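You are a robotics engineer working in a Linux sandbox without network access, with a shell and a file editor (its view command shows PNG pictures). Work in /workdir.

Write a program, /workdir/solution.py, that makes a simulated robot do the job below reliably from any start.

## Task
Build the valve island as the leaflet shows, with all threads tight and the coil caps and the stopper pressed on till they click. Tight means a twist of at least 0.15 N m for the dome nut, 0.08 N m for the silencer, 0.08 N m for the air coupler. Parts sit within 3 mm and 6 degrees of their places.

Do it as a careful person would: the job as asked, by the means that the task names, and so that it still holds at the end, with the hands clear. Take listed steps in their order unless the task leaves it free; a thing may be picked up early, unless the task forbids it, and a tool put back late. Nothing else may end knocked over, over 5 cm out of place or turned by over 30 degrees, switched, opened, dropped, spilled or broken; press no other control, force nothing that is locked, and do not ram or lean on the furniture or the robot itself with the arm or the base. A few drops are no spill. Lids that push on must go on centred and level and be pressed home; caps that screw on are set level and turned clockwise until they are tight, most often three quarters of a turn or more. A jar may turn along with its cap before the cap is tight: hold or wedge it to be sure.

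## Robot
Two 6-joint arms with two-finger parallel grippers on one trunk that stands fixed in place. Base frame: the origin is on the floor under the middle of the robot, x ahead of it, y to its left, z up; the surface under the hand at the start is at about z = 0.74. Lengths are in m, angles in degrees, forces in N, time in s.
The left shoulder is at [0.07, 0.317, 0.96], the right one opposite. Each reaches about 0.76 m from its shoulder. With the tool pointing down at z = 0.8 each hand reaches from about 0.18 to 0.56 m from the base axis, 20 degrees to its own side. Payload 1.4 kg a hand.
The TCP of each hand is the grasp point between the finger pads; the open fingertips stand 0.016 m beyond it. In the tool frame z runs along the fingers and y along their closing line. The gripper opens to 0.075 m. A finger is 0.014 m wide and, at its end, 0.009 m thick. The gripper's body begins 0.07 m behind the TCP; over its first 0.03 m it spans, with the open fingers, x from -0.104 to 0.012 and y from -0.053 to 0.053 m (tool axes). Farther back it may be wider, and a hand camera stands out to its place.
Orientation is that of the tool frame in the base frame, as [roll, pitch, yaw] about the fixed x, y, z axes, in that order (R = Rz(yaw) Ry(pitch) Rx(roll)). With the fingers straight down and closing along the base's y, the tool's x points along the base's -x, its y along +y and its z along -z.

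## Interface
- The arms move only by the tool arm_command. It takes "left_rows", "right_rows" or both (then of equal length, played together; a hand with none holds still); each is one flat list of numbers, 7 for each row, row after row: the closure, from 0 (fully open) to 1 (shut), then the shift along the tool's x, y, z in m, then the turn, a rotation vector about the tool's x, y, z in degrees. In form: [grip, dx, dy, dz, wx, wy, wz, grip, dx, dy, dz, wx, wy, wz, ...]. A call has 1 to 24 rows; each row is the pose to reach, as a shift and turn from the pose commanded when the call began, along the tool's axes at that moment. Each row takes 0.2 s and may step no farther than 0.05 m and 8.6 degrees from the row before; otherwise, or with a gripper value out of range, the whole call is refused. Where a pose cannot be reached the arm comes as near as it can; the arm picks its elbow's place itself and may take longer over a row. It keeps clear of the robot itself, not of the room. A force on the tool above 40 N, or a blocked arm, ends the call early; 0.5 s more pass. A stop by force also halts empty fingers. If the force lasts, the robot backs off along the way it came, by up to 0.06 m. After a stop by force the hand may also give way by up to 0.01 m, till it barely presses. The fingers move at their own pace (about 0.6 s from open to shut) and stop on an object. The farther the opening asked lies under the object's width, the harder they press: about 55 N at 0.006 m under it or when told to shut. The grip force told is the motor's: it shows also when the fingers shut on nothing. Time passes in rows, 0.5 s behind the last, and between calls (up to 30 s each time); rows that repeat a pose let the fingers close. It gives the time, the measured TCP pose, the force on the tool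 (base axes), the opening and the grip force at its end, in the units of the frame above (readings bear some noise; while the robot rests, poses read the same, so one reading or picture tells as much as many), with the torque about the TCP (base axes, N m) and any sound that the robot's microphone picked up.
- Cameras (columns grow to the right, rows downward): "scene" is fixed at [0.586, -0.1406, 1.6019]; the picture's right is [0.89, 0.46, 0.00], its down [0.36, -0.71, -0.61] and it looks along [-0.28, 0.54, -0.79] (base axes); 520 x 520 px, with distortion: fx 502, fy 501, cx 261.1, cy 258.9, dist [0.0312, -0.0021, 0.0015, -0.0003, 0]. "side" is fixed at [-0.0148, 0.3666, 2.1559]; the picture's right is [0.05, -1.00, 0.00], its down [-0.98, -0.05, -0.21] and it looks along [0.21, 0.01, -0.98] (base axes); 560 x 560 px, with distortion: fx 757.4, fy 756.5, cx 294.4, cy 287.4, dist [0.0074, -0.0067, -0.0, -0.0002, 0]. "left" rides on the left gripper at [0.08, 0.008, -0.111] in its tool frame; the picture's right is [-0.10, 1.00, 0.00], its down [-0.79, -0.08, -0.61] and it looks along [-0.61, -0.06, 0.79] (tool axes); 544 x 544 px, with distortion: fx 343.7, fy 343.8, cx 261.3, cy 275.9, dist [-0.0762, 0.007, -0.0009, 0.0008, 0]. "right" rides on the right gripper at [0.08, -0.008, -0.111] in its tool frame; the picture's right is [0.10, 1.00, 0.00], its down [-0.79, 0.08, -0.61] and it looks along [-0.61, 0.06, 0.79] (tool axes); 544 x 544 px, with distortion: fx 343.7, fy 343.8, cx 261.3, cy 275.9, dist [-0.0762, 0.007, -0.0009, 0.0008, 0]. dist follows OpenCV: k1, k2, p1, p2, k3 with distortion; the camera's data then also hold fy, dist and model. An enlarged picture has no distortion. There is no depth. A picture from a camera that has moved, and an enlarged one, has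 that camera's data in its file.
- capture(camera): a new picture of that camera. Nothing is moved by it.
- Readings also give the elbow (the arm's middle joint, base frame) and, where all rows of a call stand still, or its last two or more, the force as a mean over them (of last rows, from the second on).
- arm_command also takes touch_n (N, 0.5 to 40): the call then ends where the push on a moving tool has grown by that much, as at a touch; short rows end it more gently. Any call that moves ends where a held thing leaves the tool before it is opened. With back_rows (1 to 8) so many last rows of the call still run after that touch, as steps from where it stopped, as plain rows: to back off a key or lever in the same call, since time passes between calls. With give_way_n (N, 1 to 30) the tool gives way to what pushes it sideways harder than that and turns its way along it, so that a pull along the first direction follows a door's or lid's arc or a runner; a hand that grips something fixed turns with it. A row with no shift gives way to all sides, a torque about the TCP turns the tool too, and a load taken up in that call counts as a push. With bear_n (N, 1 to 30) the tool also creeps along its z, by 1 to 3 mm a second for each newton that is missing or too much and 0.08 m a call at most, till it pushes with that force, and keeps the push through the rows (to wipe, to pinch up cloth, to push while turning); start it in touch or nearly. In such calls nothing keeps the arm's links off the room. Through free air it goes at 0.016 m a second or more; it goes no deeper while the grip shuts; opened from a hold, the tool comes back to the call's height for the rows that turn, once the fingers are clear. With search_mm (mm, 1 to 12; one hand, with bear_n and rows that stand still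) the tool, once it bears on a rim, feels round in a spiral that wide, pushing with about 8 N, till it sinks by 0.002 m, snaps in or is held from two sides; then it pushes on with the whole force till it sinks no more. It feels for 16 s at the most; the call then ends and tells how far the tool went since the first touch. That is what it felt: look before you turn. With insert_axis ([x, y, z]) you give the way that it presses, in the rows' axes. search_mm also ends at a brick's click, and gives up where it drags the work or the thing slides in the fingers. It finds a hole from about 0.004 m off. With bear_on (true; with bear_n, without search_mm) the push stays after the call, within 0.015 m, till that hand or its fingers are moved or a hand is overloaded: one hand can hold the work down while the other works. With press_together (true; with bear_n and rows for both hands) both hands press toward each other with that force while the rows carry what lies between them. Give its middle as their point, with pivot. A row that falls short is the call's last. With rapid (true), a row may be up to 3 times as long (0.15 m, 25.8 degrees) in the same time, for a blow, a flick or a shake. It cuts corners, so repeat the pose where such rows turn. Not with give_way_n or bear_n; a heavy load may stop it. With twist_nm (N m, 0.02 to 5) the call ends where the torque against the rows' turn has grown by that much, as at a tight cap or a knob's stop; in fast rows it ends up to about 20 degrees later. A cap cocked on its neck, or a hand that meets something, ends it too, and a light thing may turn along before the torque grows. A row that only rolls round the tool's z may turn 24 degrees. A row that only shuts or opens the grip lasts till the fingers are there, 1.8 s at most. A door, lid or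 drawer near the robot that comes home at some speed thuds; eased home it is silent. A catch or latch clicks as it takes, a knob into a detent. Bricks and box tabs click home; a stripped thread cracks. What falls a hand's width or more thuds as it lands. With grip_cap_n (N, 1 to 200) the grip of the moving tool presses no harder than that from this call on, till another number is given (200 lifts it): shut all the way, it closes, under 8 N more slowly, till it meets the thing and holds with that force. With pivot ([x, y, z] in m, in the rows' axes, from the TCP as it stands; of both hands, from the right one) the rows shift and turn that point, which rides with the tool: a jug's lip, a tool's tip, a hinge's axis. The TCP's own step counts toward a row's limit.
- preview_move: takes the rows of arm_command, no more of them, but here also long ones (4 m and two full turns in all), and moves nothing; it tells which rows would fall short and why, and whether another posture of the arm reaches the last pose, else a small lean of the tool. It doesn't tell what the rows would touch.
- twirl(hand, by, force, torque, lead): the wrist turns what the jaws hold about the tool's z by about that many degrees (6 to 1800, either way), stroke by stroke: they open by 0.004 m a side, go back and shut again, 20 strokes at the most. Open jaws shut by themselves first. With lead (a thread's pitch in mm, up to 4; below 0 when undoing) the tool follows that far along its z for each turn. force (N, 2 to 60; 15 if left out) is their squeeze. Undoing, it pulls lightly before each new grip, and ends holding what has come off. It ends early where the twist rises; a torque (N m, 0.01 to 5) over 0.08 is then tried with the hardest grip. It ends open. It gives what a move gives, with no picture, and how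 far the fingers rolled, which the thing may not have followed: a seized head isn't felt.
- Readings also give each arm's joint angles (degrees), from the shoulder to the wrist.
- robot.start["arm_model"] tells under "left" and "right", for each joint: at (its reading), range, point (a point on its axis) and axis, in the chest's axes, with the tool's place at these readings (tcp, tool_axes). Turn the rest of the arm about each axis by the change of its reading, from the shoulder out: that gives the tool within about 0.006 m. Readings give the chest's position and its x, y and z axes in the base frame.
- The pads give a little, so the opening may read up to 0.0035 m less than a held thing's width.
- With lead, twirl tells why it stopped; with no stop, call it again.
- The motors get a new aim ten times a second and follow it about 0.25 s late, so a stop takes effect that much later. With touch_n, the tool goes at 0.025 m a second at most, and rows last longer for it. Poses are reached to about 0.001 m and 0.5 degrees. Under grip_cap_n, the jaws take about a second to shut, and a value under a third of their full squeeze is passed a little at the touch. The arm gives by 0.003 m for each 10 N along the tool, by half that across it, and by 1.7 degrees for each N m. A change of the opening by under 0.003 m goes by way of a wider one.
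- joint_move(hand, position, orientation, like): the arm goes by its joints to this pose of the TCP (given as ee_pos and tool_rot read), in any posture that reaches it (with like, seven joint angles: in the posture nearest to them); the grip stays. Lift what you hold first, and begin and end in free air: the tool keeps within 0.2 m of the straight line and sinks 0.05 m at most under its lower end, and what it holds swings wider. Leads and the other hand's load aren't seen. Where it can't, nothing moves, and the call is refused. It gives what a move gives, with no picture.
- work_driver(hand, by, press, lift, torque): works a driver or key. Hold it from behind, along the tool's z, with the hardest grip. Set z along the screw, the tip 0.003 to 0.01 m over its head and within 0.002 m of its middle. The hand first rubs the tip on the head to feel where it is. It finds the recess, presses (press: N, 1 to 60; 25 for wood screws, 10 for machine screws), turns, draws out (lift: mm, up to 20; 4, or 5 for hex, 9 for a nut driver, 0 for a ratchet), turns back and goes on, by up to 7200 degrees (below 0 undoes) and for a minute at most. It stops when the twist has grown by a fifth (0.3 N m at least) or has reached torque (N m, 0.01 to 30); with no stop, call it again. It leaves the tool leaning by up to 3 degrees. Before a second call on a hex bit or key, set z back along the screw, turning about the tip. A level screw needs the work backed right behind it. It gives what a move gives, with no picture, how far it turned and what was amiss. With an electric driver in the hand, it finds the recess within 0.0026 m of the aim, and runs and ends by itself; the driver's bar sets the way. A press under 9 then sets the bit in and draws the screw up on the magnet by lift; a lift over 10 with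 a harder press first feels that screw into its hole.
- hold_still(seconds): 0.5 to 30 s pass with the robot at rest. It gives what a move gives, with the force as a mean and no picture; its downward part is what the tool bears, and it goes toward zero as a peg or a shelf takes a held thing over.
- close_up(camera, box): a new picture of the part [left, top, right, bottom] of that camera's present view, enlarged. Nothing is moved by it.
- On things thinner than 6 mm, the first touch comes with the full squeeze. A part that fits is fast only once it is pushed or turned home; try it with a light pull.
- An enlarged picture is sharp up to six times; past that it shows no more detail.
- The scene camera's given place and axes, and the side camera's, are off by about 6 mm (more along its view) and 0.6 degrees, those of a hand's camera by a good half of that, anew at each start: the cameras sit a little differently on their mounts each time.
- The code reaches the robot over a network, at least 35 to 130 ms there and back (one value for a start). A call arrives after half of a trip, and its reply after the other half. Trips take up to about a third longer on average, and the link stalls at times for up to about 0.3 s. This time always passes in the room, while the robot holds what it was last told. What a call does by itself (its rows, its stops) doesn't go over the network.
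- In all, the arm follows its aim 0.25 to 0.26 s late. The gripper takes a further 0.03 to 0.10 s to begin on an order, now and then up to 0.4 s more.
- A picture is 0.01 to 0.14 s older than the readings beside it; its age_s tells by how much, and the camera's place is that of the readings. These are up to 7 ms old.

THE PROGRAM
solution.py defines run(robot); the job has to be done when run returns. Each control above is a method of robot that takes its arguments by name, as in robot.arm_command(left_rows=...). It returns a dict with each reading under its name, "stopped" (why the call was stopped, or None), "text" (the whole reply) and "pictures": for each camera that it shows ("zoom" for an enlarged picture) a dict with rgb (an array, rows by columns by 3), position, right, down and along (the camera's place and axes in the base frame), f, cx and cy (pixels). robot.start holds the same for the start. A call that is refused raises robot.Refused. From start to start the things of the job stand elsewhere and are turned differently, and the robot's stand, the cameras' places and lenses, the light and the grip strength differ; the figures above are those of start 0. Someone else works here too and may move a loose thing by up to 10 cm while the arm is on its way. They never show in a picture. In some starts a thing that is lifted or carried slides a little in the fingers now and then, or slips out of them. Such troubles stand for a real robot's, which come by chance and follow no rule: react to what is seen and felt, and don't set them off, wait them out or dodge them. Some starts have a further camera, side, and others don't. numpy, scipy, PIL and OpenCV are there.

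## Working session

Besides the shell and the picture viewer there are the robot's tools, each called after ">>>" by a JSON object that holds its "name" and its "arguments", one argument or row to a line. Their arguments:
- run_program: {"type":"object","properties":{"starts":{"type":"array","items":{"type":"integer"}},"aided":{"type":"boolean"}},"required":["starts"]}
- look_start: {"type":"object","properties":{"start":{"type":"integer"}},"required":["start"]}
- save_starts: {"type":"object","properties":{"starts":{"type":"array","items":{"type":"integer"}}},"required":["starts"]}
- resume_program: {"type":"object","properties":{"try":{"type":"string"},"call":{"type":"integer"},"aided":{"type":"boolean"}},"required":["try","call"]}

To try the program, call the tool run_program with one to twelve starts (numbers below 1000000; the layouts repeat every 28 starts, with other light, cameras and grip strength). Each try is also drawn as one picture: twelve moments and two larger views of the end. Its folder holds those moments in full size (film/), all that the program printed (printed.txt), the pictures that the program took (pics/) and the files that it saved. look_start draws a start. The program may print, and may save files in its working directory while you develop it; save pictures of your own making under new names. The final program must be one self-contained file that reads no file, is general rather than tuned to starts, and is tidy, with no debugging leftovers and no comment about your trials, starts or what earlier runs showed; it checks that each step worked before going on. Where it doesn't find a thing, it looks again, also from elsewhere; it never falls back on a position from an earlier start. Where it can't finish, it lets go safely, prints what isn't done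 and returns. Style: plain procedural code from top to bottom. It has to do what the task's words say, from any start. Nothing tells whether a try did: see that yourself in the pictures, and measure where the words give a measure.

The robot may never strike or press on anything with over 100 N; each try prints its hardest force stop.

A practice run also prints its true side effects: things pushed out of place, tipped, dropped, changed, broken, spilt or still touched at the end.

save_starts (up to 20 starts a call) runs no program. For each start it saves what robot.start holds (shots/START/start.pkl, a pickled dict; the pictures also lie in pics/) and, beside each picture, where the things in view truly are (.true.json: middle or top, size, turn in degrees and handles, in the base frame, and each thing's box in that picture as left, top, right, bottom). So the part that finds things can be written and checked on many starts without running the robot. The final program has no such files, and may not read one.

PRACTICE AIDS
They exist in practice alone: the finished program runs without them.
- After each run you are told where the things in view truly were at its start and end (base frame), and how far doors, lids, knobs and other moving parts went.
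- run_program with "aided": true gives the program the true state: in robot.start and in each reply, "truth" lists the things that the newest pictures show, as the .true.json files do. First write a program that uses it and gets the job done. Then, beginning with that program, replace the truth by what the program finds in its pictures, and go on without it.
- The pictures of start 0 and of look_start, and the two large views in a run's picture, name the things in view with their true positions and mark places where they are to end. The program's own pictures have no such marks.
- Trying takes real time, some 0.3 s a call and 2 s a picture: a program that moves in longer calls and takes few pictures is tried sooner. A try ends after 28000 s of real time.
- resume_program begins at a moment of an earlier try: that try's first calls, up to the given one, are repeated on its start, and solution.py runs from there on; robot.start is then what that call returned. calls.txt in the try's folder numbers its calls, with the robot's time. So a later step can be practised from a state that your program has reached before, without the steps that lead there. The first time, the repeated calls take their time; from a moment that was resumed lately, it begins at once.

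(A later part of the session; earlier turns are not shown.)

```bash
cd /workdir; cat src/k_handling.py src/k_pushing.py
```

```text
# ---------------------------------------------------------------- taking and putting down

LEAST_RATE = 0.05 * DEG / MM


def glide(cell, hand, poses, opening=None, last=4 * MM):
    """Moves the tool through true poses on straight lines, slowing down toward the last one."""
    postures, start = [], tool_pose(cell, hand)
    for end in poses:
        gap = unshift(inverse(start) @ end)
        postures += straight(cell, hand, start, end, paced(norm(gap[:3]) + 0.2 * norm(gap[3:]), 8 * MM, 0.03, last if end is poses[-1] else 0.02))
        start = end
    return drive(cell, hand, [row(q, opening) for q in postures + postures[-1:]])


def run_in(cell, hand, goal, heights):
    """Joint readings at some distances before a pose, on a straight way along which no joint stands still.

    A joint that keeps turning one way keeps its friction, so the error seen at one stop holds for the next.
    """
    J = jacobian(hand, joints_for(cell, hand, goal))
    way = (goal - backed_off(goal, 1.0))[:3, 3]
    rates = np.linalg.solve(J, np.r_[way, 0, 0, 0])
    rates[[0, 2, 5]] = np.array([1, np.sign(rates[2]), -1]) * np.maximum(abs(rates[[0, 2, 5]]) * [0, 1, 0], LEAST_RATE)
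    rates[[1, 3, 4]] = np.linalg.solve(J[:3, [1, 3, 4]], way - J[:3, [0, 2, 5]] @ rates[[0, 2, 5]])
    turning = J[3:] @ rates
    poses = [backed_off(goal, h) for h in heights]
    poses = np.array([pose(shift([0, 0, 0, *-turning * max(h, 0)])[:3, :3] @ T[:3, :3], T[:3, 3]) for h, T in zip(heights, poses)])
    return joints_for(cell, hand, poses, np.sign(rates))


def arrive(cell, hand, goal, height, opening=None, without=()):
    """Travels to the stop at a height before a pose."""
    first, *rest = run_in(cell, hand, goal, height + np.array([16, 8, 3, 0]) * MM)
    travel(cell, hand, first, opening, without, rest)


def close_in(cell, hand, goal, height, free=True):
    """Goes on toward a pose till a height before it, taking up any error on the way."""
    arm = cell.arms[hand]
    now = norm((tool_pose(cell, hand) - goal)[:3, 3])
    k = paced(max(now - height, MM), 6 * MM, 10 * MM, 3 * MM)
    first, *rest = run_in(cell, hand, goal, [now, *now + (height - now) * k])
    taken_up = np.minimum(k * max(1, (now - height) / max(now - 2 * MM, MM)), 1)
    postures = [q + (arm.q - first) * (1 - share) for q, share in zip(rest, taken_up)]
    return drive(cell, hand, [row(q) for q in postures + postures[-1:]], free)


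def bear_down(cell, hand, goal, force):
    """Lowers the tool slowly to a pose, and presses down there."""
    start = tool_pose(cell, hand)
    postures = straight(cell, hand, start, goal, paced(norm((goal - start)[:3, 3]), 3 * MM, 4 * MM, 3 * MM))
    push = np.r_[-force * UP, 0, 0, 0]
    return drive(cell, hand, [row(q) for q in postures] + [row(postures[-1], push=push * k) for k in (0.5, 1, 1)], free=False)


def work_fingers(cell, hand, opening, force=None):
    """Opens or shuts the fingers where they are; shut, they press with the force."""
    options = {} if force is None else {"grip_cap_n": float(force)}
    rows = [float(np.clip(1 - opening / FULL_OPENING, 0, 1)), 0, 0, 0, 0, 0, 0]
    cell.arms[hand].opening = opening
    for attempt in range(2):
        reply = cell.robot.arm_command(**{hand + "_rows": rows}, **options)
        take_readings(cell, reply)
        if not reply["stopped"]:
            return
        lose_aim(cell, hand)


def others_than(cell, thing):
    return [other for other in cell.things if other is not thing]


def height_of(kind, T):
    """How far a part at the pose T is over the table."""
    return apply(T, MODELS[kind].corners)[:, 2].min() - TABLE


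def measure_part(cell, view, thing):
    """Finds the followed part in a view."""
    least = 0.25 if thing.kind == "coupler" else 0.4
    fit = measure(cell, view, MODELS[thing.kind], lambda x: part_pose(cell, x), others_than(cell, thing), least)
    thing.pose = part_pose(cell)
    return fit


def view_part(cell, hand, thing, margin):
    """An enlarged picture of the followed part."""
    thing.pose = part_pose(cell)
    return shoot(cell, hand, middle_of(thing), MODELS[thing.kind].radius + margin)


def held_pose(cell):
    return cell.part_start @ shift(cell.x[PART])


def loosen_grip(cell, doubt):
    """Admits that the held part may have slid between the pads."""
    frame = tool_pose(cell, cell.holder) @ pose(p=0.5 * TIP * UP)
    loosen_part(cell, frame, doubt * np.array([1, 0.1, 1, 10, 50, 10]))


def find_in_hand(cell, view, thing):
    """Measures the held part, allowing for ever larger slides if it isn't where it was."""
    for doubt in (0, 1.5 * MM, 5 * MM):
        loosen_grip(cell, doubt)
        if measure_part(cell, view, thing):
            cell.arms[cell.holder].load = apply(held_pose(cell), body_balls(thing.kind)[:, :3])
            return
    raise RuntimeError(f"the {thing.kind} is not in the fingers as it was")


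def follow(cell, thing):
    """Has the filter follow a loose part from its last known place."""
    spin = min(3 * MM / MODELS[thing.kind].radius, 0.3) if MODELS[thing.kind].symmetry != ROUND or thing.pose[2, 2] < 0.9 else 0.01
    level = abs(height_of(thing.kind, thing.pose)) < 1.5 * MM and not crowded(thing, cell.things)
    set_part(cell, thing.pose, [4 * MM, 4 * MM, 0.3 * MM, 0.005, 0.005, spin] if level else [4 * MM, 4 * MM, 2.5 * MM, 0.07, 0.07, spin])


def look_closer(cell, thing):
    """Measures a loose part with a hand's camera; one that is not there is struck off, and False is given."""
    view = look_at(cell, middle_of(thing), (0.2, 0.38))
    follow(cell, thing)
    if view is not None and not measure_part(cell, view_part(cell, view.hand, thing, 0.02), thing):
        take_stock(cell, view)
    return any(thing is other for other in cell.things)


def note_grip(cell, hand, place):
    """Tells the filter that the fingers have drawn the part to their middle and, if its width says so, squared it."""
    reframe_part(cell, hand)
    askew = np.arccos(min(abs(held_pose(cell)[1, :3] @ place.axis), 1))
    frame = pose(tool_pose(cell, hand)[:3, :3], apply(part_pose(cell), place.point))
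    loosen_part(cell, frame, [0.7 * MM + 5 * MM * askew, 3 * MM, 0.4 * MM + 5 * MM * askew, 4 * DEG + askew / 2, DEG + askew / 4, 10 * DEG + askew / 2])
    doubt = 0.6 * DEG + askew * (0.4 if cell.arms[hand].width > place.width + MM else 0.05)

    def misfit(x):
        held = cell.part_start @ shift(x[PART])
        return np.array([apply(held, place.point)[1], held[0, :3] @ place.axis, held[2, :3] @ place.axis])
    learn(cell, misfit, np.diag(np.array([0.3 * MM, doubt, doubt]) ** -2.0))


def depth_of(thing, tool):
    """How far under a part's top the fingertips stand at a tool pose."""
    return apply(thing.pose, MODELS[thing.kind].corners)[:, 2].max() - apply(tool, TIP * UP)[2]


def best_opening(cell, thing, tool, width):
    """The opening that leaves the fingers most room between a part and all that is round it."""
    openings, columns = np.minimum(width + np.arange(6, 25, 3) * MM, FULL_OPENING), obstacles(cell, [thing])
    gaps = np.array([min(clearance(columns, tool[None], balls)[0], above_table(tool[None], balls)[0] + 7 * MM)
                     for balls in map(hand_balls, openings)])
    return openings[(np.exp((width - openings) / (6 * MM)) + np.exp(-gaps / (3 * MM))).argmin()]


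def hover_over(cell, plan):
    """Brings the open fingers over a part and measures it; tells whether the planned grasp still suits it.

    A part that the platform will hide from there is measured from elsewhere first.
    """
    hand, thing, grasp = plan.hand, plan.thing, plan.grasp
    hidden = sight_gaps(backed_off(thing.pose @ grasp.tool, HOVER), thing.pose @ grasp.tool) < 6 * MM
    if hidden and not look_closer(cell, thing):
        return False
    for attempt in range(3):
        goal = thing.pose @ grasp.tool
        arrive(cell, hand, goal, max(HOVER, depth_of(thing, goal) + 12 * MM), best_opening(cell, thing, goal, grasp.opening))
        if not hidden:
            follow(cell, thing)
        if not measure_part(cell, view_part(cell, hand, thing, 0.018), thing) and not hidden:
            cell.things = others_than(cell, thing)
            take_stock(cell, shoot(cell, hand))
            return False
        gap = unshift(inverse(goal) @ thing.pose @ grasp.tool)
        cost = pose_costs(cell, hand, (thing.pose @ grasp.tool)[None], grasp.opening + 6 * MM, obstacles(cell, [thing]))
        if cost == np.inf and norm((thing.pose - plan.start)[:3, 3]) > 2 * MM:
            return False
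        if norm(gap[:3]) < 7 * MM and norm(gap[3:]) < 6 * DEG:
            return True
    return False


def reach_grip(cell, hand, goal, place, slack=3.5 * MM):
    """Lowers the open fingers round a part and corrects where they end; for a flat part they come down on its support."""
    beyond = 0 if place.floor else -3 * MM
    close_in(cell, hand, goal, beyond, bool(place.floor))
    for attempt in range(5):
        miss = (tool_pose(cell, hand) - goal)[:3, 3]
        if norm(miss @ goal[:3, :3] * [1, 0.7, 1]) < (2.5 + 0.3 * attempt) * MM or not place.floor:
            break
        if attempt < 4 and cell.arms[hand].force[2] < 4:
            glide(cell, hand, [goal], last=2 * MM)
    if miss[2] > slack:
        raise RuntimeError("the fingers are held up on their way down")


def shut_on(cell, hand, thing, place, widest=0.0):
    """Grips a part, and checks its width."""
    work_fingers(cell, hand, 0, place.force)
    if not place.width - 2.8 * MM < cell.arms[hand].width < max(place.width, widest) + 4.5 * MM:
        raise RuntimeError(f"the fingers missed the {thing.kind}")


def take(cell, plan):
    """Grips a part, a nut above its flange, and lifts it; gives False where it turns out to lie otherwise than planned."""
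    hand, thing, grasp = plan.hand, plan.thing, plan.grasp
    thing.pose, cell.handled = plan.start, thing
    cell.tried.append(plan.start @ grasp.tool)
    if not hover_over(cell, plan):
        return False
    close_in(cell, hand, thing.pose @ grasp.tool, 12 * MM)
    measure_part(cell, view_part(cell, hand, thing, 0.01), thing)
    reach_grip(cell, hand, thing.pose @ grasp.tool, grasp.site, 9 * MM)
    opening = cell.arms[hand].opening
    shut_on(cell, hand, thing, grasp.site, grasp.opening)
    if thing.kind == "nut" and cell.arms[hand].width > grasp.site.width + 1.3 * MM and thing.pose[2, 2] > 0.9:
        higher = moved(tool_pose(cell, hand), 2.5 * MM * UP)
        work_fingers(cell, hand, opening)
        glide(cell, hand, [higher], last=2 * MM)
        shut_on(cell, hand, thing, grasp.site, grasp.opening)
    note_grip(cell, hand, grasp.site)
    glide(cell, hand, [backed_off(tool_pose(cell, hand), HOVER)], last=0.015)
    find_in_hand(cell, view_part(cell, hand, thing, 0.008), thing)
    cell.tried.pop()
    return True


def let_go(cell, hand, thing):
    """Opens the fingers a little and draws them up, clear of the part; the robot may have eased its aim meanwhile."""
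    arm, tool = cell.arms[hand], tool_pose(cell, hand)
    reframe_part(cell, None)
    thing.pose, arm.load = part_pose(cell), np.zeros((0, 3))
    work_fingers(cell, hand, best_opening(cell, thing, tool, arm.width) * 0.7 + arm.width * 0.3)
    arm.lag_doubt[:3, :3] += 0.15 * AIM_LOST[:3, :3]
    glide(cell, hand, [backed_off(tool, max(depth_of(thing, tool) + 12 * MM, 25 * MM))], last=0.015)


def lower_onto(cell, hand, thing, goal):
    """Carries the held part over a pose, sees how it lies in the fingers, and lowers it."""
    for attempt in range(2):
        arrive(cell, hand, goal @ inverse(held_pose(cell)), 20 * MM, without=[thing])
        before = held_pose(cell)
        loosen_grip(cell, 0.3 * MM)
        find_in_hand(cell, view_part(cell, hand, thing, 0.008), thing)
        if norm(unshift(inverse(before) @ held_pose(cell))[3:]) < 5 * DEG:
            break
    close_in(cell, hand, goal @ inverse(held_pose(cell)), -2 * MM, False)


def put_aside(cell, thing, later_costs=None):
    """Sets the held part down, upright if its grip allows, on a free spot that later_costs(spots, columns) favours."""
    hand, columns = cell.holder, obstacles(cell, [thing])
    for attempt in range(3):
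        spots = free_spots(cell, thing.kind, columns)
        onward = later_costs(spots, columns) if later_costs else np.zeros(12 * len(spots))
        release = plan_release(cell, hand, thing, inverse(held_pose(cell)), cell.arms[hand].width, spots, onward, columns)
        if release.cost == np.inf:
            release.pose = release.rest = moved(thing.pose, UP * (5 * MM - height_of(thing.kind, thing.pose)))
        lower_onto(cell, hand, thing, release.pose)
        landed = height_of(thing.kind, part_pose(cell)) < 9 * MM
        if not landed or release.pose[2, 2] < 0.999:
            cell.tried.append(tool_pose(cell, hand))
        if landed or attempt == 2:
            break
        glide(cell, hand, [backed_off(tool_pose(cell, hand), HOVER)], last=0.015)
        loosen_manifold(cell, 3 * MM)
    let_go(cell, hand, thing)
    thing.pose = moved(release.rest, (thing.pose - release.pose)[:3, 3] * [1, 1, 0])


# ---------------------------------------------------------------- pushing a part to where it can be gripped
#
# The pusher is the end of the shut fingers or, for a longer reach, the end of the bar, held aslope.
# Its path has six poses: high and low over the start, the start, the stop, low and high over the stop.

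STRANDED = 11
POOR_GRASP = 16
FAIR_PICK = 6
FINGER_END = TIP_CORNERS * [1, 0.01, 1]
BAR_END = np.array([[89, -8, 0], [89, 8, 0]]) * MM
BAR_GRASPS = [Record(site=place, tool=grasp_at(place, side, tilt * DEG), opening=place.width, cost=4 + place.cost + abs(tilt) / 40)
              for place in (site((-x, 0, 4), 90, 16, 1, 55, x / 40) for x in (20, 45, 70)) for side in (1, -1) for tilt in (-30, -15, 0, 20, 35, 47)]


def stranded(cell, thing):
    """Whether a part lies so that there will be no fair grasp on it."""
    columns = surroundings(cell, thing)
    return not any(grasp.cost < STRANDED for count in (1500, 12000, 40000) for hand in working_hands(cell)
                   for grasp in rough_grasps(cell, hand, thing, count, columns))


def push_ways(cell, thing, held):
    """The shifts that take a part, without meeting anything, toward places where it could be gripped, and what each leaves to do."""
    lengths, place, columns = np.arange(0, 0.26, 0.015)[:, None], SITES[thing.kind][0], surroundings(cell, thing)
    ways = copies(48)[:, :3, 0] * lengths[..., None]
    ends = middle_of(thing) * [1, 1, 0] + TABLE * UP + ways
    balls, near = apply(thing.pose, body_balls(thing.kind)[:, :3]), obstacles(cell, [thing] + held)
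    gaps = np.array([gap_to(near, balls + way).min(-1) for way in ways[:, :, None]])
    x, y, _ = np.moveaxis(apply(inverse(cell.bench), ends), -1, 0)
    free = np.logical_and.accumulate((gaps > min(gaps[0, 0] - MM, 6 * MM)) & (abs(x) < 0.52) & (y > -0.14)
                                     & (ends[..., 0] > min(ends[0, 0, 0] - MM, 0.18)))
    grasps = copies(12)[:, None] @ np.array([grasp_at(place, 1, tilt * DEG) for tilt in (-28, -10, 15, 32, 46)])
    tools = np.array([pose(p=end) @ grasps for end in ends[free]]).reshape(-1, 4, 4)
    costs = np.full(free.shape, 20.0)
    for hand in working_hands(cell):
        costs[free] = np.minimum(costs[free], 2 * pose_costs(cell, hand, tools, place.width + 12 * MM, columns).reshape(-1, 60).min(1))
    costs[1:] = (costs[1:] + costs[:-1]) / 2
    left = np.minimum.accumulate((np.where(costs < 12, costs, np.inf) + lengths / 0.01)[::-1])[::-1] - lengths / 0.01
    good = free & (lengths > 0.025) & (lengths < 0.125) & (left < np.inf)
    return Record(ways=ways[good], costs=(left + lengths / 0.06)[good])


def strew_pushes(random, thing, ways, held, count):
    """Random paths for the fingers, or for the held bar, that push a part along some ways; each with its cost and its way."""
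    k = random.integers(len(ways.ways), size=count)
    ahead, askew = ways.ways[k] / norm(ways.ways[k])[:, None], random.normal(0, 12, count) * DEG
    quarters = random.integers(-1, 2 if held else 3, count)
    pitch, roll = random.uniform(*([(4, -36), (40, 36)] if held else [(-55, -30), (35, 30)]), (count, 2)).T * DEG
    R = turn(2, np.arctan2(ahead[:, 1], ahead[:, 0]) + askew + quarters * np.pi / 2) @ turn(1, pitch) @ turn(0, roll)
    R, end = (R, BAR_END) if held else (R @ FINGERS_DOWN, FINGER_END)
    corners, middle = apply(thing.pose, MODELS[thing.kind].corners), middle_of(thing)
    height, run_up = np.ptp(corners[:, 2]), random.uniform(8 * MM, 22 * MM, count)
    places = middle + ahead * (((corners - middle) @ ahead.T).min(0) - 9 * MM - run_up)[:, None] - R @ end.mean(0)
    costs = ways.costs[k] + 6 * abs(np.sin(2 * askew)) + 2 * abs(roll)
    if held:
        overlap = np.minimum(random.uniform(10 * MM, 28 * MM, count), 0.45 * height / np.sin(pitch)) * abs(quarters)
        places += R[:, :, 0] * overlap[:, None]
        costs += 3 * pitch + 4 * np.exp(-overlap / (12 * MM))
    places[:, 2] = corners[:, 2].min() + np.clip(0.6 * height - 11 * MM, -5 * MM, MM) - (R[:, 2] @ end.T).min(1)
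    ends = np.stack([pose(R, places), pose(R, places + ways.ways[k] + ahead * run_up[:, None])], 1)
    if held:
        low, high = moved(ends, 22 * MM * UP), moved(ends, [np.clip(0.42 - middle[0], -40 * MM, 45 * MM), 0, 65 * MM])
    else:
        low, high = backed_off(ends, 30 * MM), backed_off(ends, 70 * MM)
    return Record(paths=np.stack([high[:, 0], low[:, 0], ends[:, 0], ends[:, 1], low[:, 1], high[:, 1]], 1), costs=costs, ways=ways.ways[k])


def path_costs(cell, thing, held, paths, balls):
    """A charge for the narrowest gap that some balls have along each path; the part itself counts only on the way in."""
    columns, gaps = obstacles(cell, [thing] + held), np.ones(len(paths))
    for stage in (2, 3, 2.5, 1, 0, 4, 5, 2.2, 2.8, 2.1, 2.35, 2.65, 2.9, 0.5, 4.5):
        good, k = gaps > 2 * MM, min(int(stage), 4)
        poses = paths[good, k] + (paths[good, k + 1] - paths[good, k]) * (stage - k)
        gaps[good] = np.minimum(gaps[good], clearance(np.vstack([columns, columns_of(thing)]) if stage <= 2 else columns, poses, balls))
    return np.where(gaps > 2 * MM, 14 * np.exp(-abs(gaps) / (5 * MM)), np.inf)


def open_pushes(cell, thing, held):
    """Random pushes on which the held bar meets nothing else, the cheapest first, or None."""
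    ways = push_ways(cell, thing, held)
    if not len(ways.ways):
        return None
    many = strew_pushes(cell.random, thing, ways, held, 30000)
    if held:
        many.costs += path_costs(cell, thing, held, many.paths, body_balls("bar"))
    k = np.argsort(many.costs)[:np.isfinite(many.costs).sum()]
    return Record(paths=many.paths[k], costs=many.costs[k], ways=many.ways[k]) if len(k) else None


def best_push(cell, hand, thing, pushes, held, tool, limit=np.inf):
    """The best of some pushes for a hand whose pose in the pusher's frame is tool, if it costs less than the limit."""
    best, opening, columns = Record(cost=np.inf), 16 * MM * len(held), obstacles(cell, [thing] + held)
    some = np.flatnonzero(pushes.costs + 2.5 < limit)
    for stage in (2, 3, 0, 5):
        some = some[room_in_joints(joints_for(cell, hand, pushes.paths[some, stage] @ tool)) > 0]
    for k in np.split(some, range(300, len(some), 300)):
        if not len(k) or pushes.costs[k[0]] + 2.5 >= limit:
            break
        paths = pushes.paths[k] @ tool
        costs = pushes.costs[k] + repeat_costs(cell, paths[:, 2])
        for stage, weight in ((2, 0.7), (3, 0.7), (0, 0.3), (5, 0.3)):
            costs[costs < limit] += weight * pose_costs(cell, hand, paths[costs < limit, stage], opening, columns, 0)
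        costs[costs < limit] += path_costs(cell, thing, held, paths[costs < limit], hand_balls(opening))
        i = costs.argmin()
        if costs[i] < limit:
            best, limit = Record(cost=costs[i], hand=hand, path=paths[i], way=pushes.ways[k[i]], pushes=pushes, pick=None), costs[i]
    return best


def picking_costs(cell, hand, grasp, poses, columns):
    """What a grasp costs on the bar at each of some poses."""
    tools = poses.reshape(-1, 4, 4) @ grasp.tool
    return np.minimum(pose_costs(cell, hand, tools, grasp.opening + 10 * MM, columns) + repeat_costs(cell, tools), 30)


def plan_push(cell, thing):
    """The best push for a part; pick is the plan by which the bar has to be taken for it, if any."""
    best, pushes = Record(cost=np.inf), open_pushes(cell, thing, [])
    for hand in working_hands(cell) if pushes else ():
        best = min(best, best_push(cell, hand, thing, pushes, [], np.eye(4), best.cost), key=lambda plan: plan.cost)
    for bar in loose_parts(cell, "bar") if best.cost > 16 and thing.kind != "bar" else ():
        columns, starts, pushes = obstacles(cell, [bar]), bar.pose @ copies(2), open_pushes(cell, thing, [bar])
        spots = free_spots(cell, "bar", columns).reshape(-1, 4, 4)
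        spots = spots[clearance(columns, spots, body_balls("bar")) > 12 * MM]
        for hand, grasp in itertools.product(working_hands(cell), BAR_GRASPS) if pushes else ():
            costs = picking_costs(cell, hand, grasp, np.vstack([starts, spots]), columns) + FAIR_PICK * (np.arange(len(spots) + 2) > 1)
            if costs.min() < 2 * FAIR_PICK:
                push = best_push(cell, hand, thing, pushes, [bar], grasp.tool, best.cost - grasp.cost - costs.min())
                push.cost += grasp.cost + costs.min()
                push.pick = Record(cost=costs[:2].min(), hand=hand, thing=bar, grasp=grasp, start=starts[costs[:2].argmin()])
                best = min(best, push, key=lambda plan: plan.cost)
    return best


def take_bar(cell, pick):
    """Takes the bar as planned for a push, and tells whether it did; one that lies badly for that is only laid better."""
    if pick.cost < FAIR_PICK:
        return take(cell, pick)
    onward = functools.partial(picking_costs, cell, pick.hand, pick.grasp)
    plan = plan_relay(cell, pick.thing, onward)
    if plan.cost == np.inf:
        raise RuntimeError("no grasp is open on the bar")
    if take(cell, plan):
        put_aside(cell, pick.thing, onward)
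    return False


def sweep(cell, push, held):
    """Brings the pusher down behind a part, moves it slowly along the table, and lifts it off; tells whether the way there was clear."""
    hand, postures = push.hand, []
    goal = joints_for(cell, hand, push.path[0])
    cell.tried.append(push.path[2])
    if gaps_along(cell, hand, route(cell, hand, goal, held), obstacles(cell, held)).min() < 2 * MM:
        return False
    travel(cell, hand, goal, None if held else MM, held)
    measure_manifold(cell, shoot(cell, hand))
    glide(cell, hand, [push.path[1]])
    stops = [tool_pose(cell, hand), *push.path[2:]]
    for start, end in zip(stops, stops[1:]):
        postures += straight(cell, hand, start, end, paced(norm((end - start)[:3, 3]), 4 * MM, 8 * MM, 3 * MM))
    loosen_manifold(cell, 3 * MM)
    drive(cell, hand, [row(q) for q in postures + postures[-1:]])
    return True


def push_part(cell, thing):
    """Pushes a part once toward a place where it can be gripped, and finds it again; gives False if no push is open."""
    if not look_closer(cell, thing):
        return True
    plan = plan_push(cell, thing)
    if plan.cost == np.inf:
        return False
    held = [] if plan.pick is None else [plan.pick.thing]
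    if held and not take_bar(cell, plan.pick):
        return True
    for attempt in range(3):
        push = best_push(cell, plan.hand, thing, plan.pushes, held, inverse(held_pose(cell)) if held else np.eye(4))
        if push.cost < np.inf and sweep(cell, push, held):
            thing.pose = moved(thing.pose, push.way)
            break
    if held:
        put_aside(cell, held[0])
    cell.things, cell.handled = others_than(cell, thing), thing
    if gap_to(columns_of(cell.things[0]), middle_of(thing)) < 0.15:
        regain_manifold(cell)
    search(cell, survey(cell), lambda: shortfall(cell, thing.kind) <= 0, 6)
    return True
```

```bash
cd /workdir; sed -n 280,363p src/i_routes.py; sed -n 1,90p src/j_grasps.py
```

```text
    """Whether a view would show a small part at each of some places on the table."""
    pixels = pixels_of(view, places + 8 * MM * UP)
    covered = sample((paint_things(view, cell.things) | view.hidden).astype(np.float32), pixels[None])[0] > 0
    near = norm(places - view.pose[:3, 3]) < view.f[0] / 850
    return in_sight(view, pixels, 20) & ~covered & near & ((places - view.pose[:3, 3]) @ view.pose[:3, 2] > 0)


def look_at(cell, target, distances):
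    """Takes a hand to where its camera looks steeply down on a point, and gives its picture, or None."""
    for hand in [cell.holder] if cell.holder else sorted(working_hands(cell) or SIDE, key=lambda hand: norm(target - shoulder(hand))):
        q, rays = viewpoints(cell, hand, target, distances, 600, cell.random)
        if len(q):
            best = (rays[:, 2] + 0.1 * norm(q - cell.arms[hand].q) + 0.15 * cell.random.random(len(q))).argmin()
            travel(cell, hand, q[best], None if cell.holder else FULL_OPENING)
            return shoot(cell, hand)
    return None


def regain_manifold(cell):
    """Seeks the manifold round the place where it was lost, with the hands' cameras and the scene's in turn."""
    last = manifold_pose(cell)
    for attempt in range(6):
        if attempt % 3 == 2:
            view = scene_view(cell, table_places(last, (-0.26, 0.26), (-0.18, 0.18)))
        else:
            view = look_at(cell, last[:3, 3], (0.3, 0.4))
        work = view and find_manifold(view, cell.work, last[:3, 3], 0.14, 0.5 * DEG)
        if work:
            set_manifold(cell, work.pose, 6 * MM)
            refresh(cell)
            if not view.hand or measure_manifold(cell, view):
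                return
    loosen_manifold(cell, 12 * MM)
    raise RuntimeError("the manifold is not to be found")


def hints(cell, view):
    """Places where a view shows the colours of missing things that it could not make out, and those of doubtful things."""
    codes = colour_codes(cv2.blur(view.rgb, (3, 3)), view.table)
    stuffs = {stuff for kind in itertools.chain(*SEARCH_ORDER) if shortfall(cell, kind) > 0 for stuff in MODELS[kind].sign}
    places = [on_level(view, pixel, TABLE + 0.01)[0] for stuff in sorted(stuffs) for pixel in blobs(view, codes, stuff, cell.things, cell.bench)]
    doubted = [t for t in cell.things if t.kind in WANTED and t.seat is None and t.edges < 0.55]
    return places + [middle_of(thing) for thing in filter(None, doubted + [cell.handled])]


def search(cell, view, enough, looks):
    """Looks over the table with the hands' cameras, first where a scene view is blind or in doubt, till enough() holds."""
    places = table_places(cell.bench, (-0.54, 0.54), (-0.14, 0.32))
    places = places[places[:, 0] > 0.14]
    x, y, _ = apply(inverse(cell.bench), places).T
    need = np.exp(-np.maximum(abs(x) - 0.36, 0) / 0.08 - np.maximum(abs(y - 0.08) - 0.15, 0) / 0.06)
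    need *= np.where(in_plain_view(cell, view, places) | (gap_to(obstacles(cell)[1:], places) < 0), 1, 4)
    need += np.max([np.zeros(len(places))] + [14 * np.exp(-norm((places - hint)[:, :2]) / 0.04) for hint in hints(cell, view)], 0)
    near = norm(places[:, None] - places) < 0.09
    for attempt in range(looks):
        if enough():
            return
        k = (near @ need).argmax()
        view = look_at(cell, places[k], (0.22, 0.3))
        need[near[k]] *= 0.4
        if view is not None:
            take_stock(cell, view)
            need[in_plain_view(cell, view, places)] *= 0.25


def take_inventory(cell):
    """Finds all things; the table is sure to reach as far as they are spread."""
    search(cell, survey(cell), lambda: all(shortfall(cell, kind) <= 0 for kind in itertools.chain(*SEARCH_ORDER)), 8)
    corners = [apply(t.pose, MODELS[t.kind].corners)[:, :2] for t in cell.things if t.kind not in ("leaflet", "driver")]
    cell.ground = ConvexHull(np.vstack(corners)).equations


def new_cell(robot):
    start = robot.start
    lenses = {name: view_of(start["pictures"][name]) for name in ("scene", "left", "right")}
    for lens in lenses.values():
        lens.tables = []
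    size = PART.stop
    cell = Record(robot=robot, arms={hand: new_arm(hand, start) for hand in SIDE}, lenses=lenses, clock=0.0, sounds="",
                  things=[], work=MODELS["manifold"], tried=[], handled=None, random=np.random.default_rng(0),
                  x=np.zeros(size), P=np.zeros((size, size)), manifold_start=np.eye(4), part_start=np.eye(4), holder=None)
    for hand, where in ARM_STATE.items():
        cell.x[where], cell.P[where, where] = ARM_USUAL, first_doubt(hand)
    return cell


# ---------------------------------------------------------------- choosing grasps
#
# A part goes to its seat in one grasp where that suits both ends. Otherwise it is taken
# in any way that works, and set down upright on a free spot from which a good grasp is open.

TIP = 16 * MM
HOVER = 35 * MM
TIP_CORNERS = np.array([[x, y, TIP] for x in (-6 * MM, 6 * MM) for y in (-0.5, 0.5)])


def site(point, line, width, floor, force=30, cost=0.0):
    """Where a part is gripped: the point, the closing line's angle about z, the width, the tips' lowest height."""
    return Record(point=np.array(point) * MM, axis=turn(2, line * DEG)[:, 0], width=width * MM, floor=floor * MM, force=force, cost=cost)


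SITES = {
    "gasket": [site((0, 0, 1.5), 90, 48, 0, 20), site((0, 0, 1.5), 0, 24, 0, 20, 1.0)],
    "valve": [site((0, 3, 21), 0, 22, 10)],
    "bar": [site((0, 0, 4), 90, 16, 1, 40)],
    "nut": [site((0, 0, 5.5), 90, 10, 3.5)],
    "coil": [site((0, 0, 18), 0, 22, 9)],
    "cap": [site((0, 0, 7), 0, 18, 2.5)],
    "silencer": [site((0, 0, 11), 90, 17, 9)],
    "coupler": [site((0, 0, 31), 0, 21.8, 20)],
    "stopper": [site((0, 0, 21), 0, 15, 16)],
}
TILT_COST = {"gasket": 4, "valve": 1, "bar": 3, "nut": 6, "coil": 1, "cap": 2, "silencer": 6, "coupler": 6, "stopper": 2}


def grasp_at(place, side, tilt):
    """The tool's pose in the part's frame, with its y along one side of the closing line and tilted about that."""
    R = np.c_[np.cross(side * place.axis, UP), side * place.axis, UP] @ turn(1, -tilt) @ FINGERS_DOWN
    G = pose(R, place.point - R[:, 2] * (7 + 7 * abs(tilt)) * MM)
    return moved(G, UP * max(place.floor - apply(G, TIP_CORNERS)[:, 2].min(), 0))


GRASPS = {kind: [Record(site=place, tool=grasp_at(place, side, tilt), opening=place.width, cost=place.cost + TILT_COST[kind] * abs(tilt))
                 for place in places for side in (1, -1)[:1 + (MODELS[kind].symmetry == 1)] for tilt in np.array([-22, -12, 0, 12, 25, 35]) * DEG]
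          for kind, places in SITES.items()}


def copies(repeats):
    """The turns about z under which a part stays the same."""
    return np.array([pose(turn(2, angle)) for angle in np.arange(repeats or 24) * 2 * np.pi / (repeats or 24)])


def backed_off(poses, distance):
    """Tool poses drawn back from a part: upward between the fingers, or along them where they point toward the platform."""
    back, line = -poses[..., :3, 2], poses[..., :3, 1]
    upward = UP - line * line[..., 2:] * (abs(line[..., 2:]) > 0.15)
    near = (poses[..., 0, 3] < 0.21) & (abs(poses[..., 1, 3]) < 0.48) & (back[..., 0] > 0)
    poses = poses.copy()
    poses[..., :3, 3] += distance * np.where(near[..., None], back, upward / norm(upward)[..., None])
    return poses


def table_gaps(poses, balls):
    """The hand's room over the table at each pose; the fingertips may touch it."""
    return np.where(above_table(poses, balls * [1, 1, 1, 0]) > -3 * MM, above_table(poses, balls[balls[:, 2] < -0.015]) + 2 * MM, -1)


def sight_gaps(tools, targets):
    """By how much the camera's line of sight from each tool pose to the fingertips' place at another one clears the platform."""
    return platform_gaps((tools @ camera_mount("left"))[..., :3, 3], (targets @ pose(p=TIP * UP))[..., :3, 3])


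def pose_costs(cell, hand, poses, opening, columns, lift=HOVER):
    """How awkward each tool pose is, along with the way to it; infinite where it cannot be had."""
    balls = hand_balls(opening)
    q, above = joints_for(cell, hand, poses), joints_for(cell, hand, backed_off(poses, lift))
    room = np.minimum(room_in_joints(q), room_in_joints(above))
    good = np.flatnonzero((room > 0) & (q[:, 0] * SIDE[hand] > -80 * DEG))
    gaps = np.full(len(poses), -1.0)
    gaps[good] = table_gaps(poses[good], balls)
    good = np.flatnonzero(gaps > -1.5 * MM)
    gaps[good] = np.minimum(gaps[good], clearance(columns, poses[good], balls))
    near = (gaps > -1.5 * MM) & (poses[:, 0, 3] < 0.36)
    gaps[near] = np.minimum(gaps[near], np.minimum(gap_to_itself(hand, q[near]), gap_to_itself(hand, above[near])) / 2)
    good = gaps > -1.5 * MM
    costs = np.full(len(poses), np.inf)
    costs[good] = (3 * np.exp(-gaps[good] / (3 * MM)) + 3 * np.exp(-room[good] / (8 * DEG)) + 0.15 * q[good, 5] ** 2
                   + 1.2 * np.exp((cell.arms[hand].easy_elbow - np.minimum(q, above)[good, 2]) / (12 * DEG))
                   + np.interp(sight_gaps(backed_off(poses[good], lift), poses[good]), [0, 10 * MM], [4, 0]))
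    return costs


def mixed_costs(cell, hand, tools, openings, columns, lift=HOVER):
    """The costs of tool poses whose openings differ along the first axis."""
```

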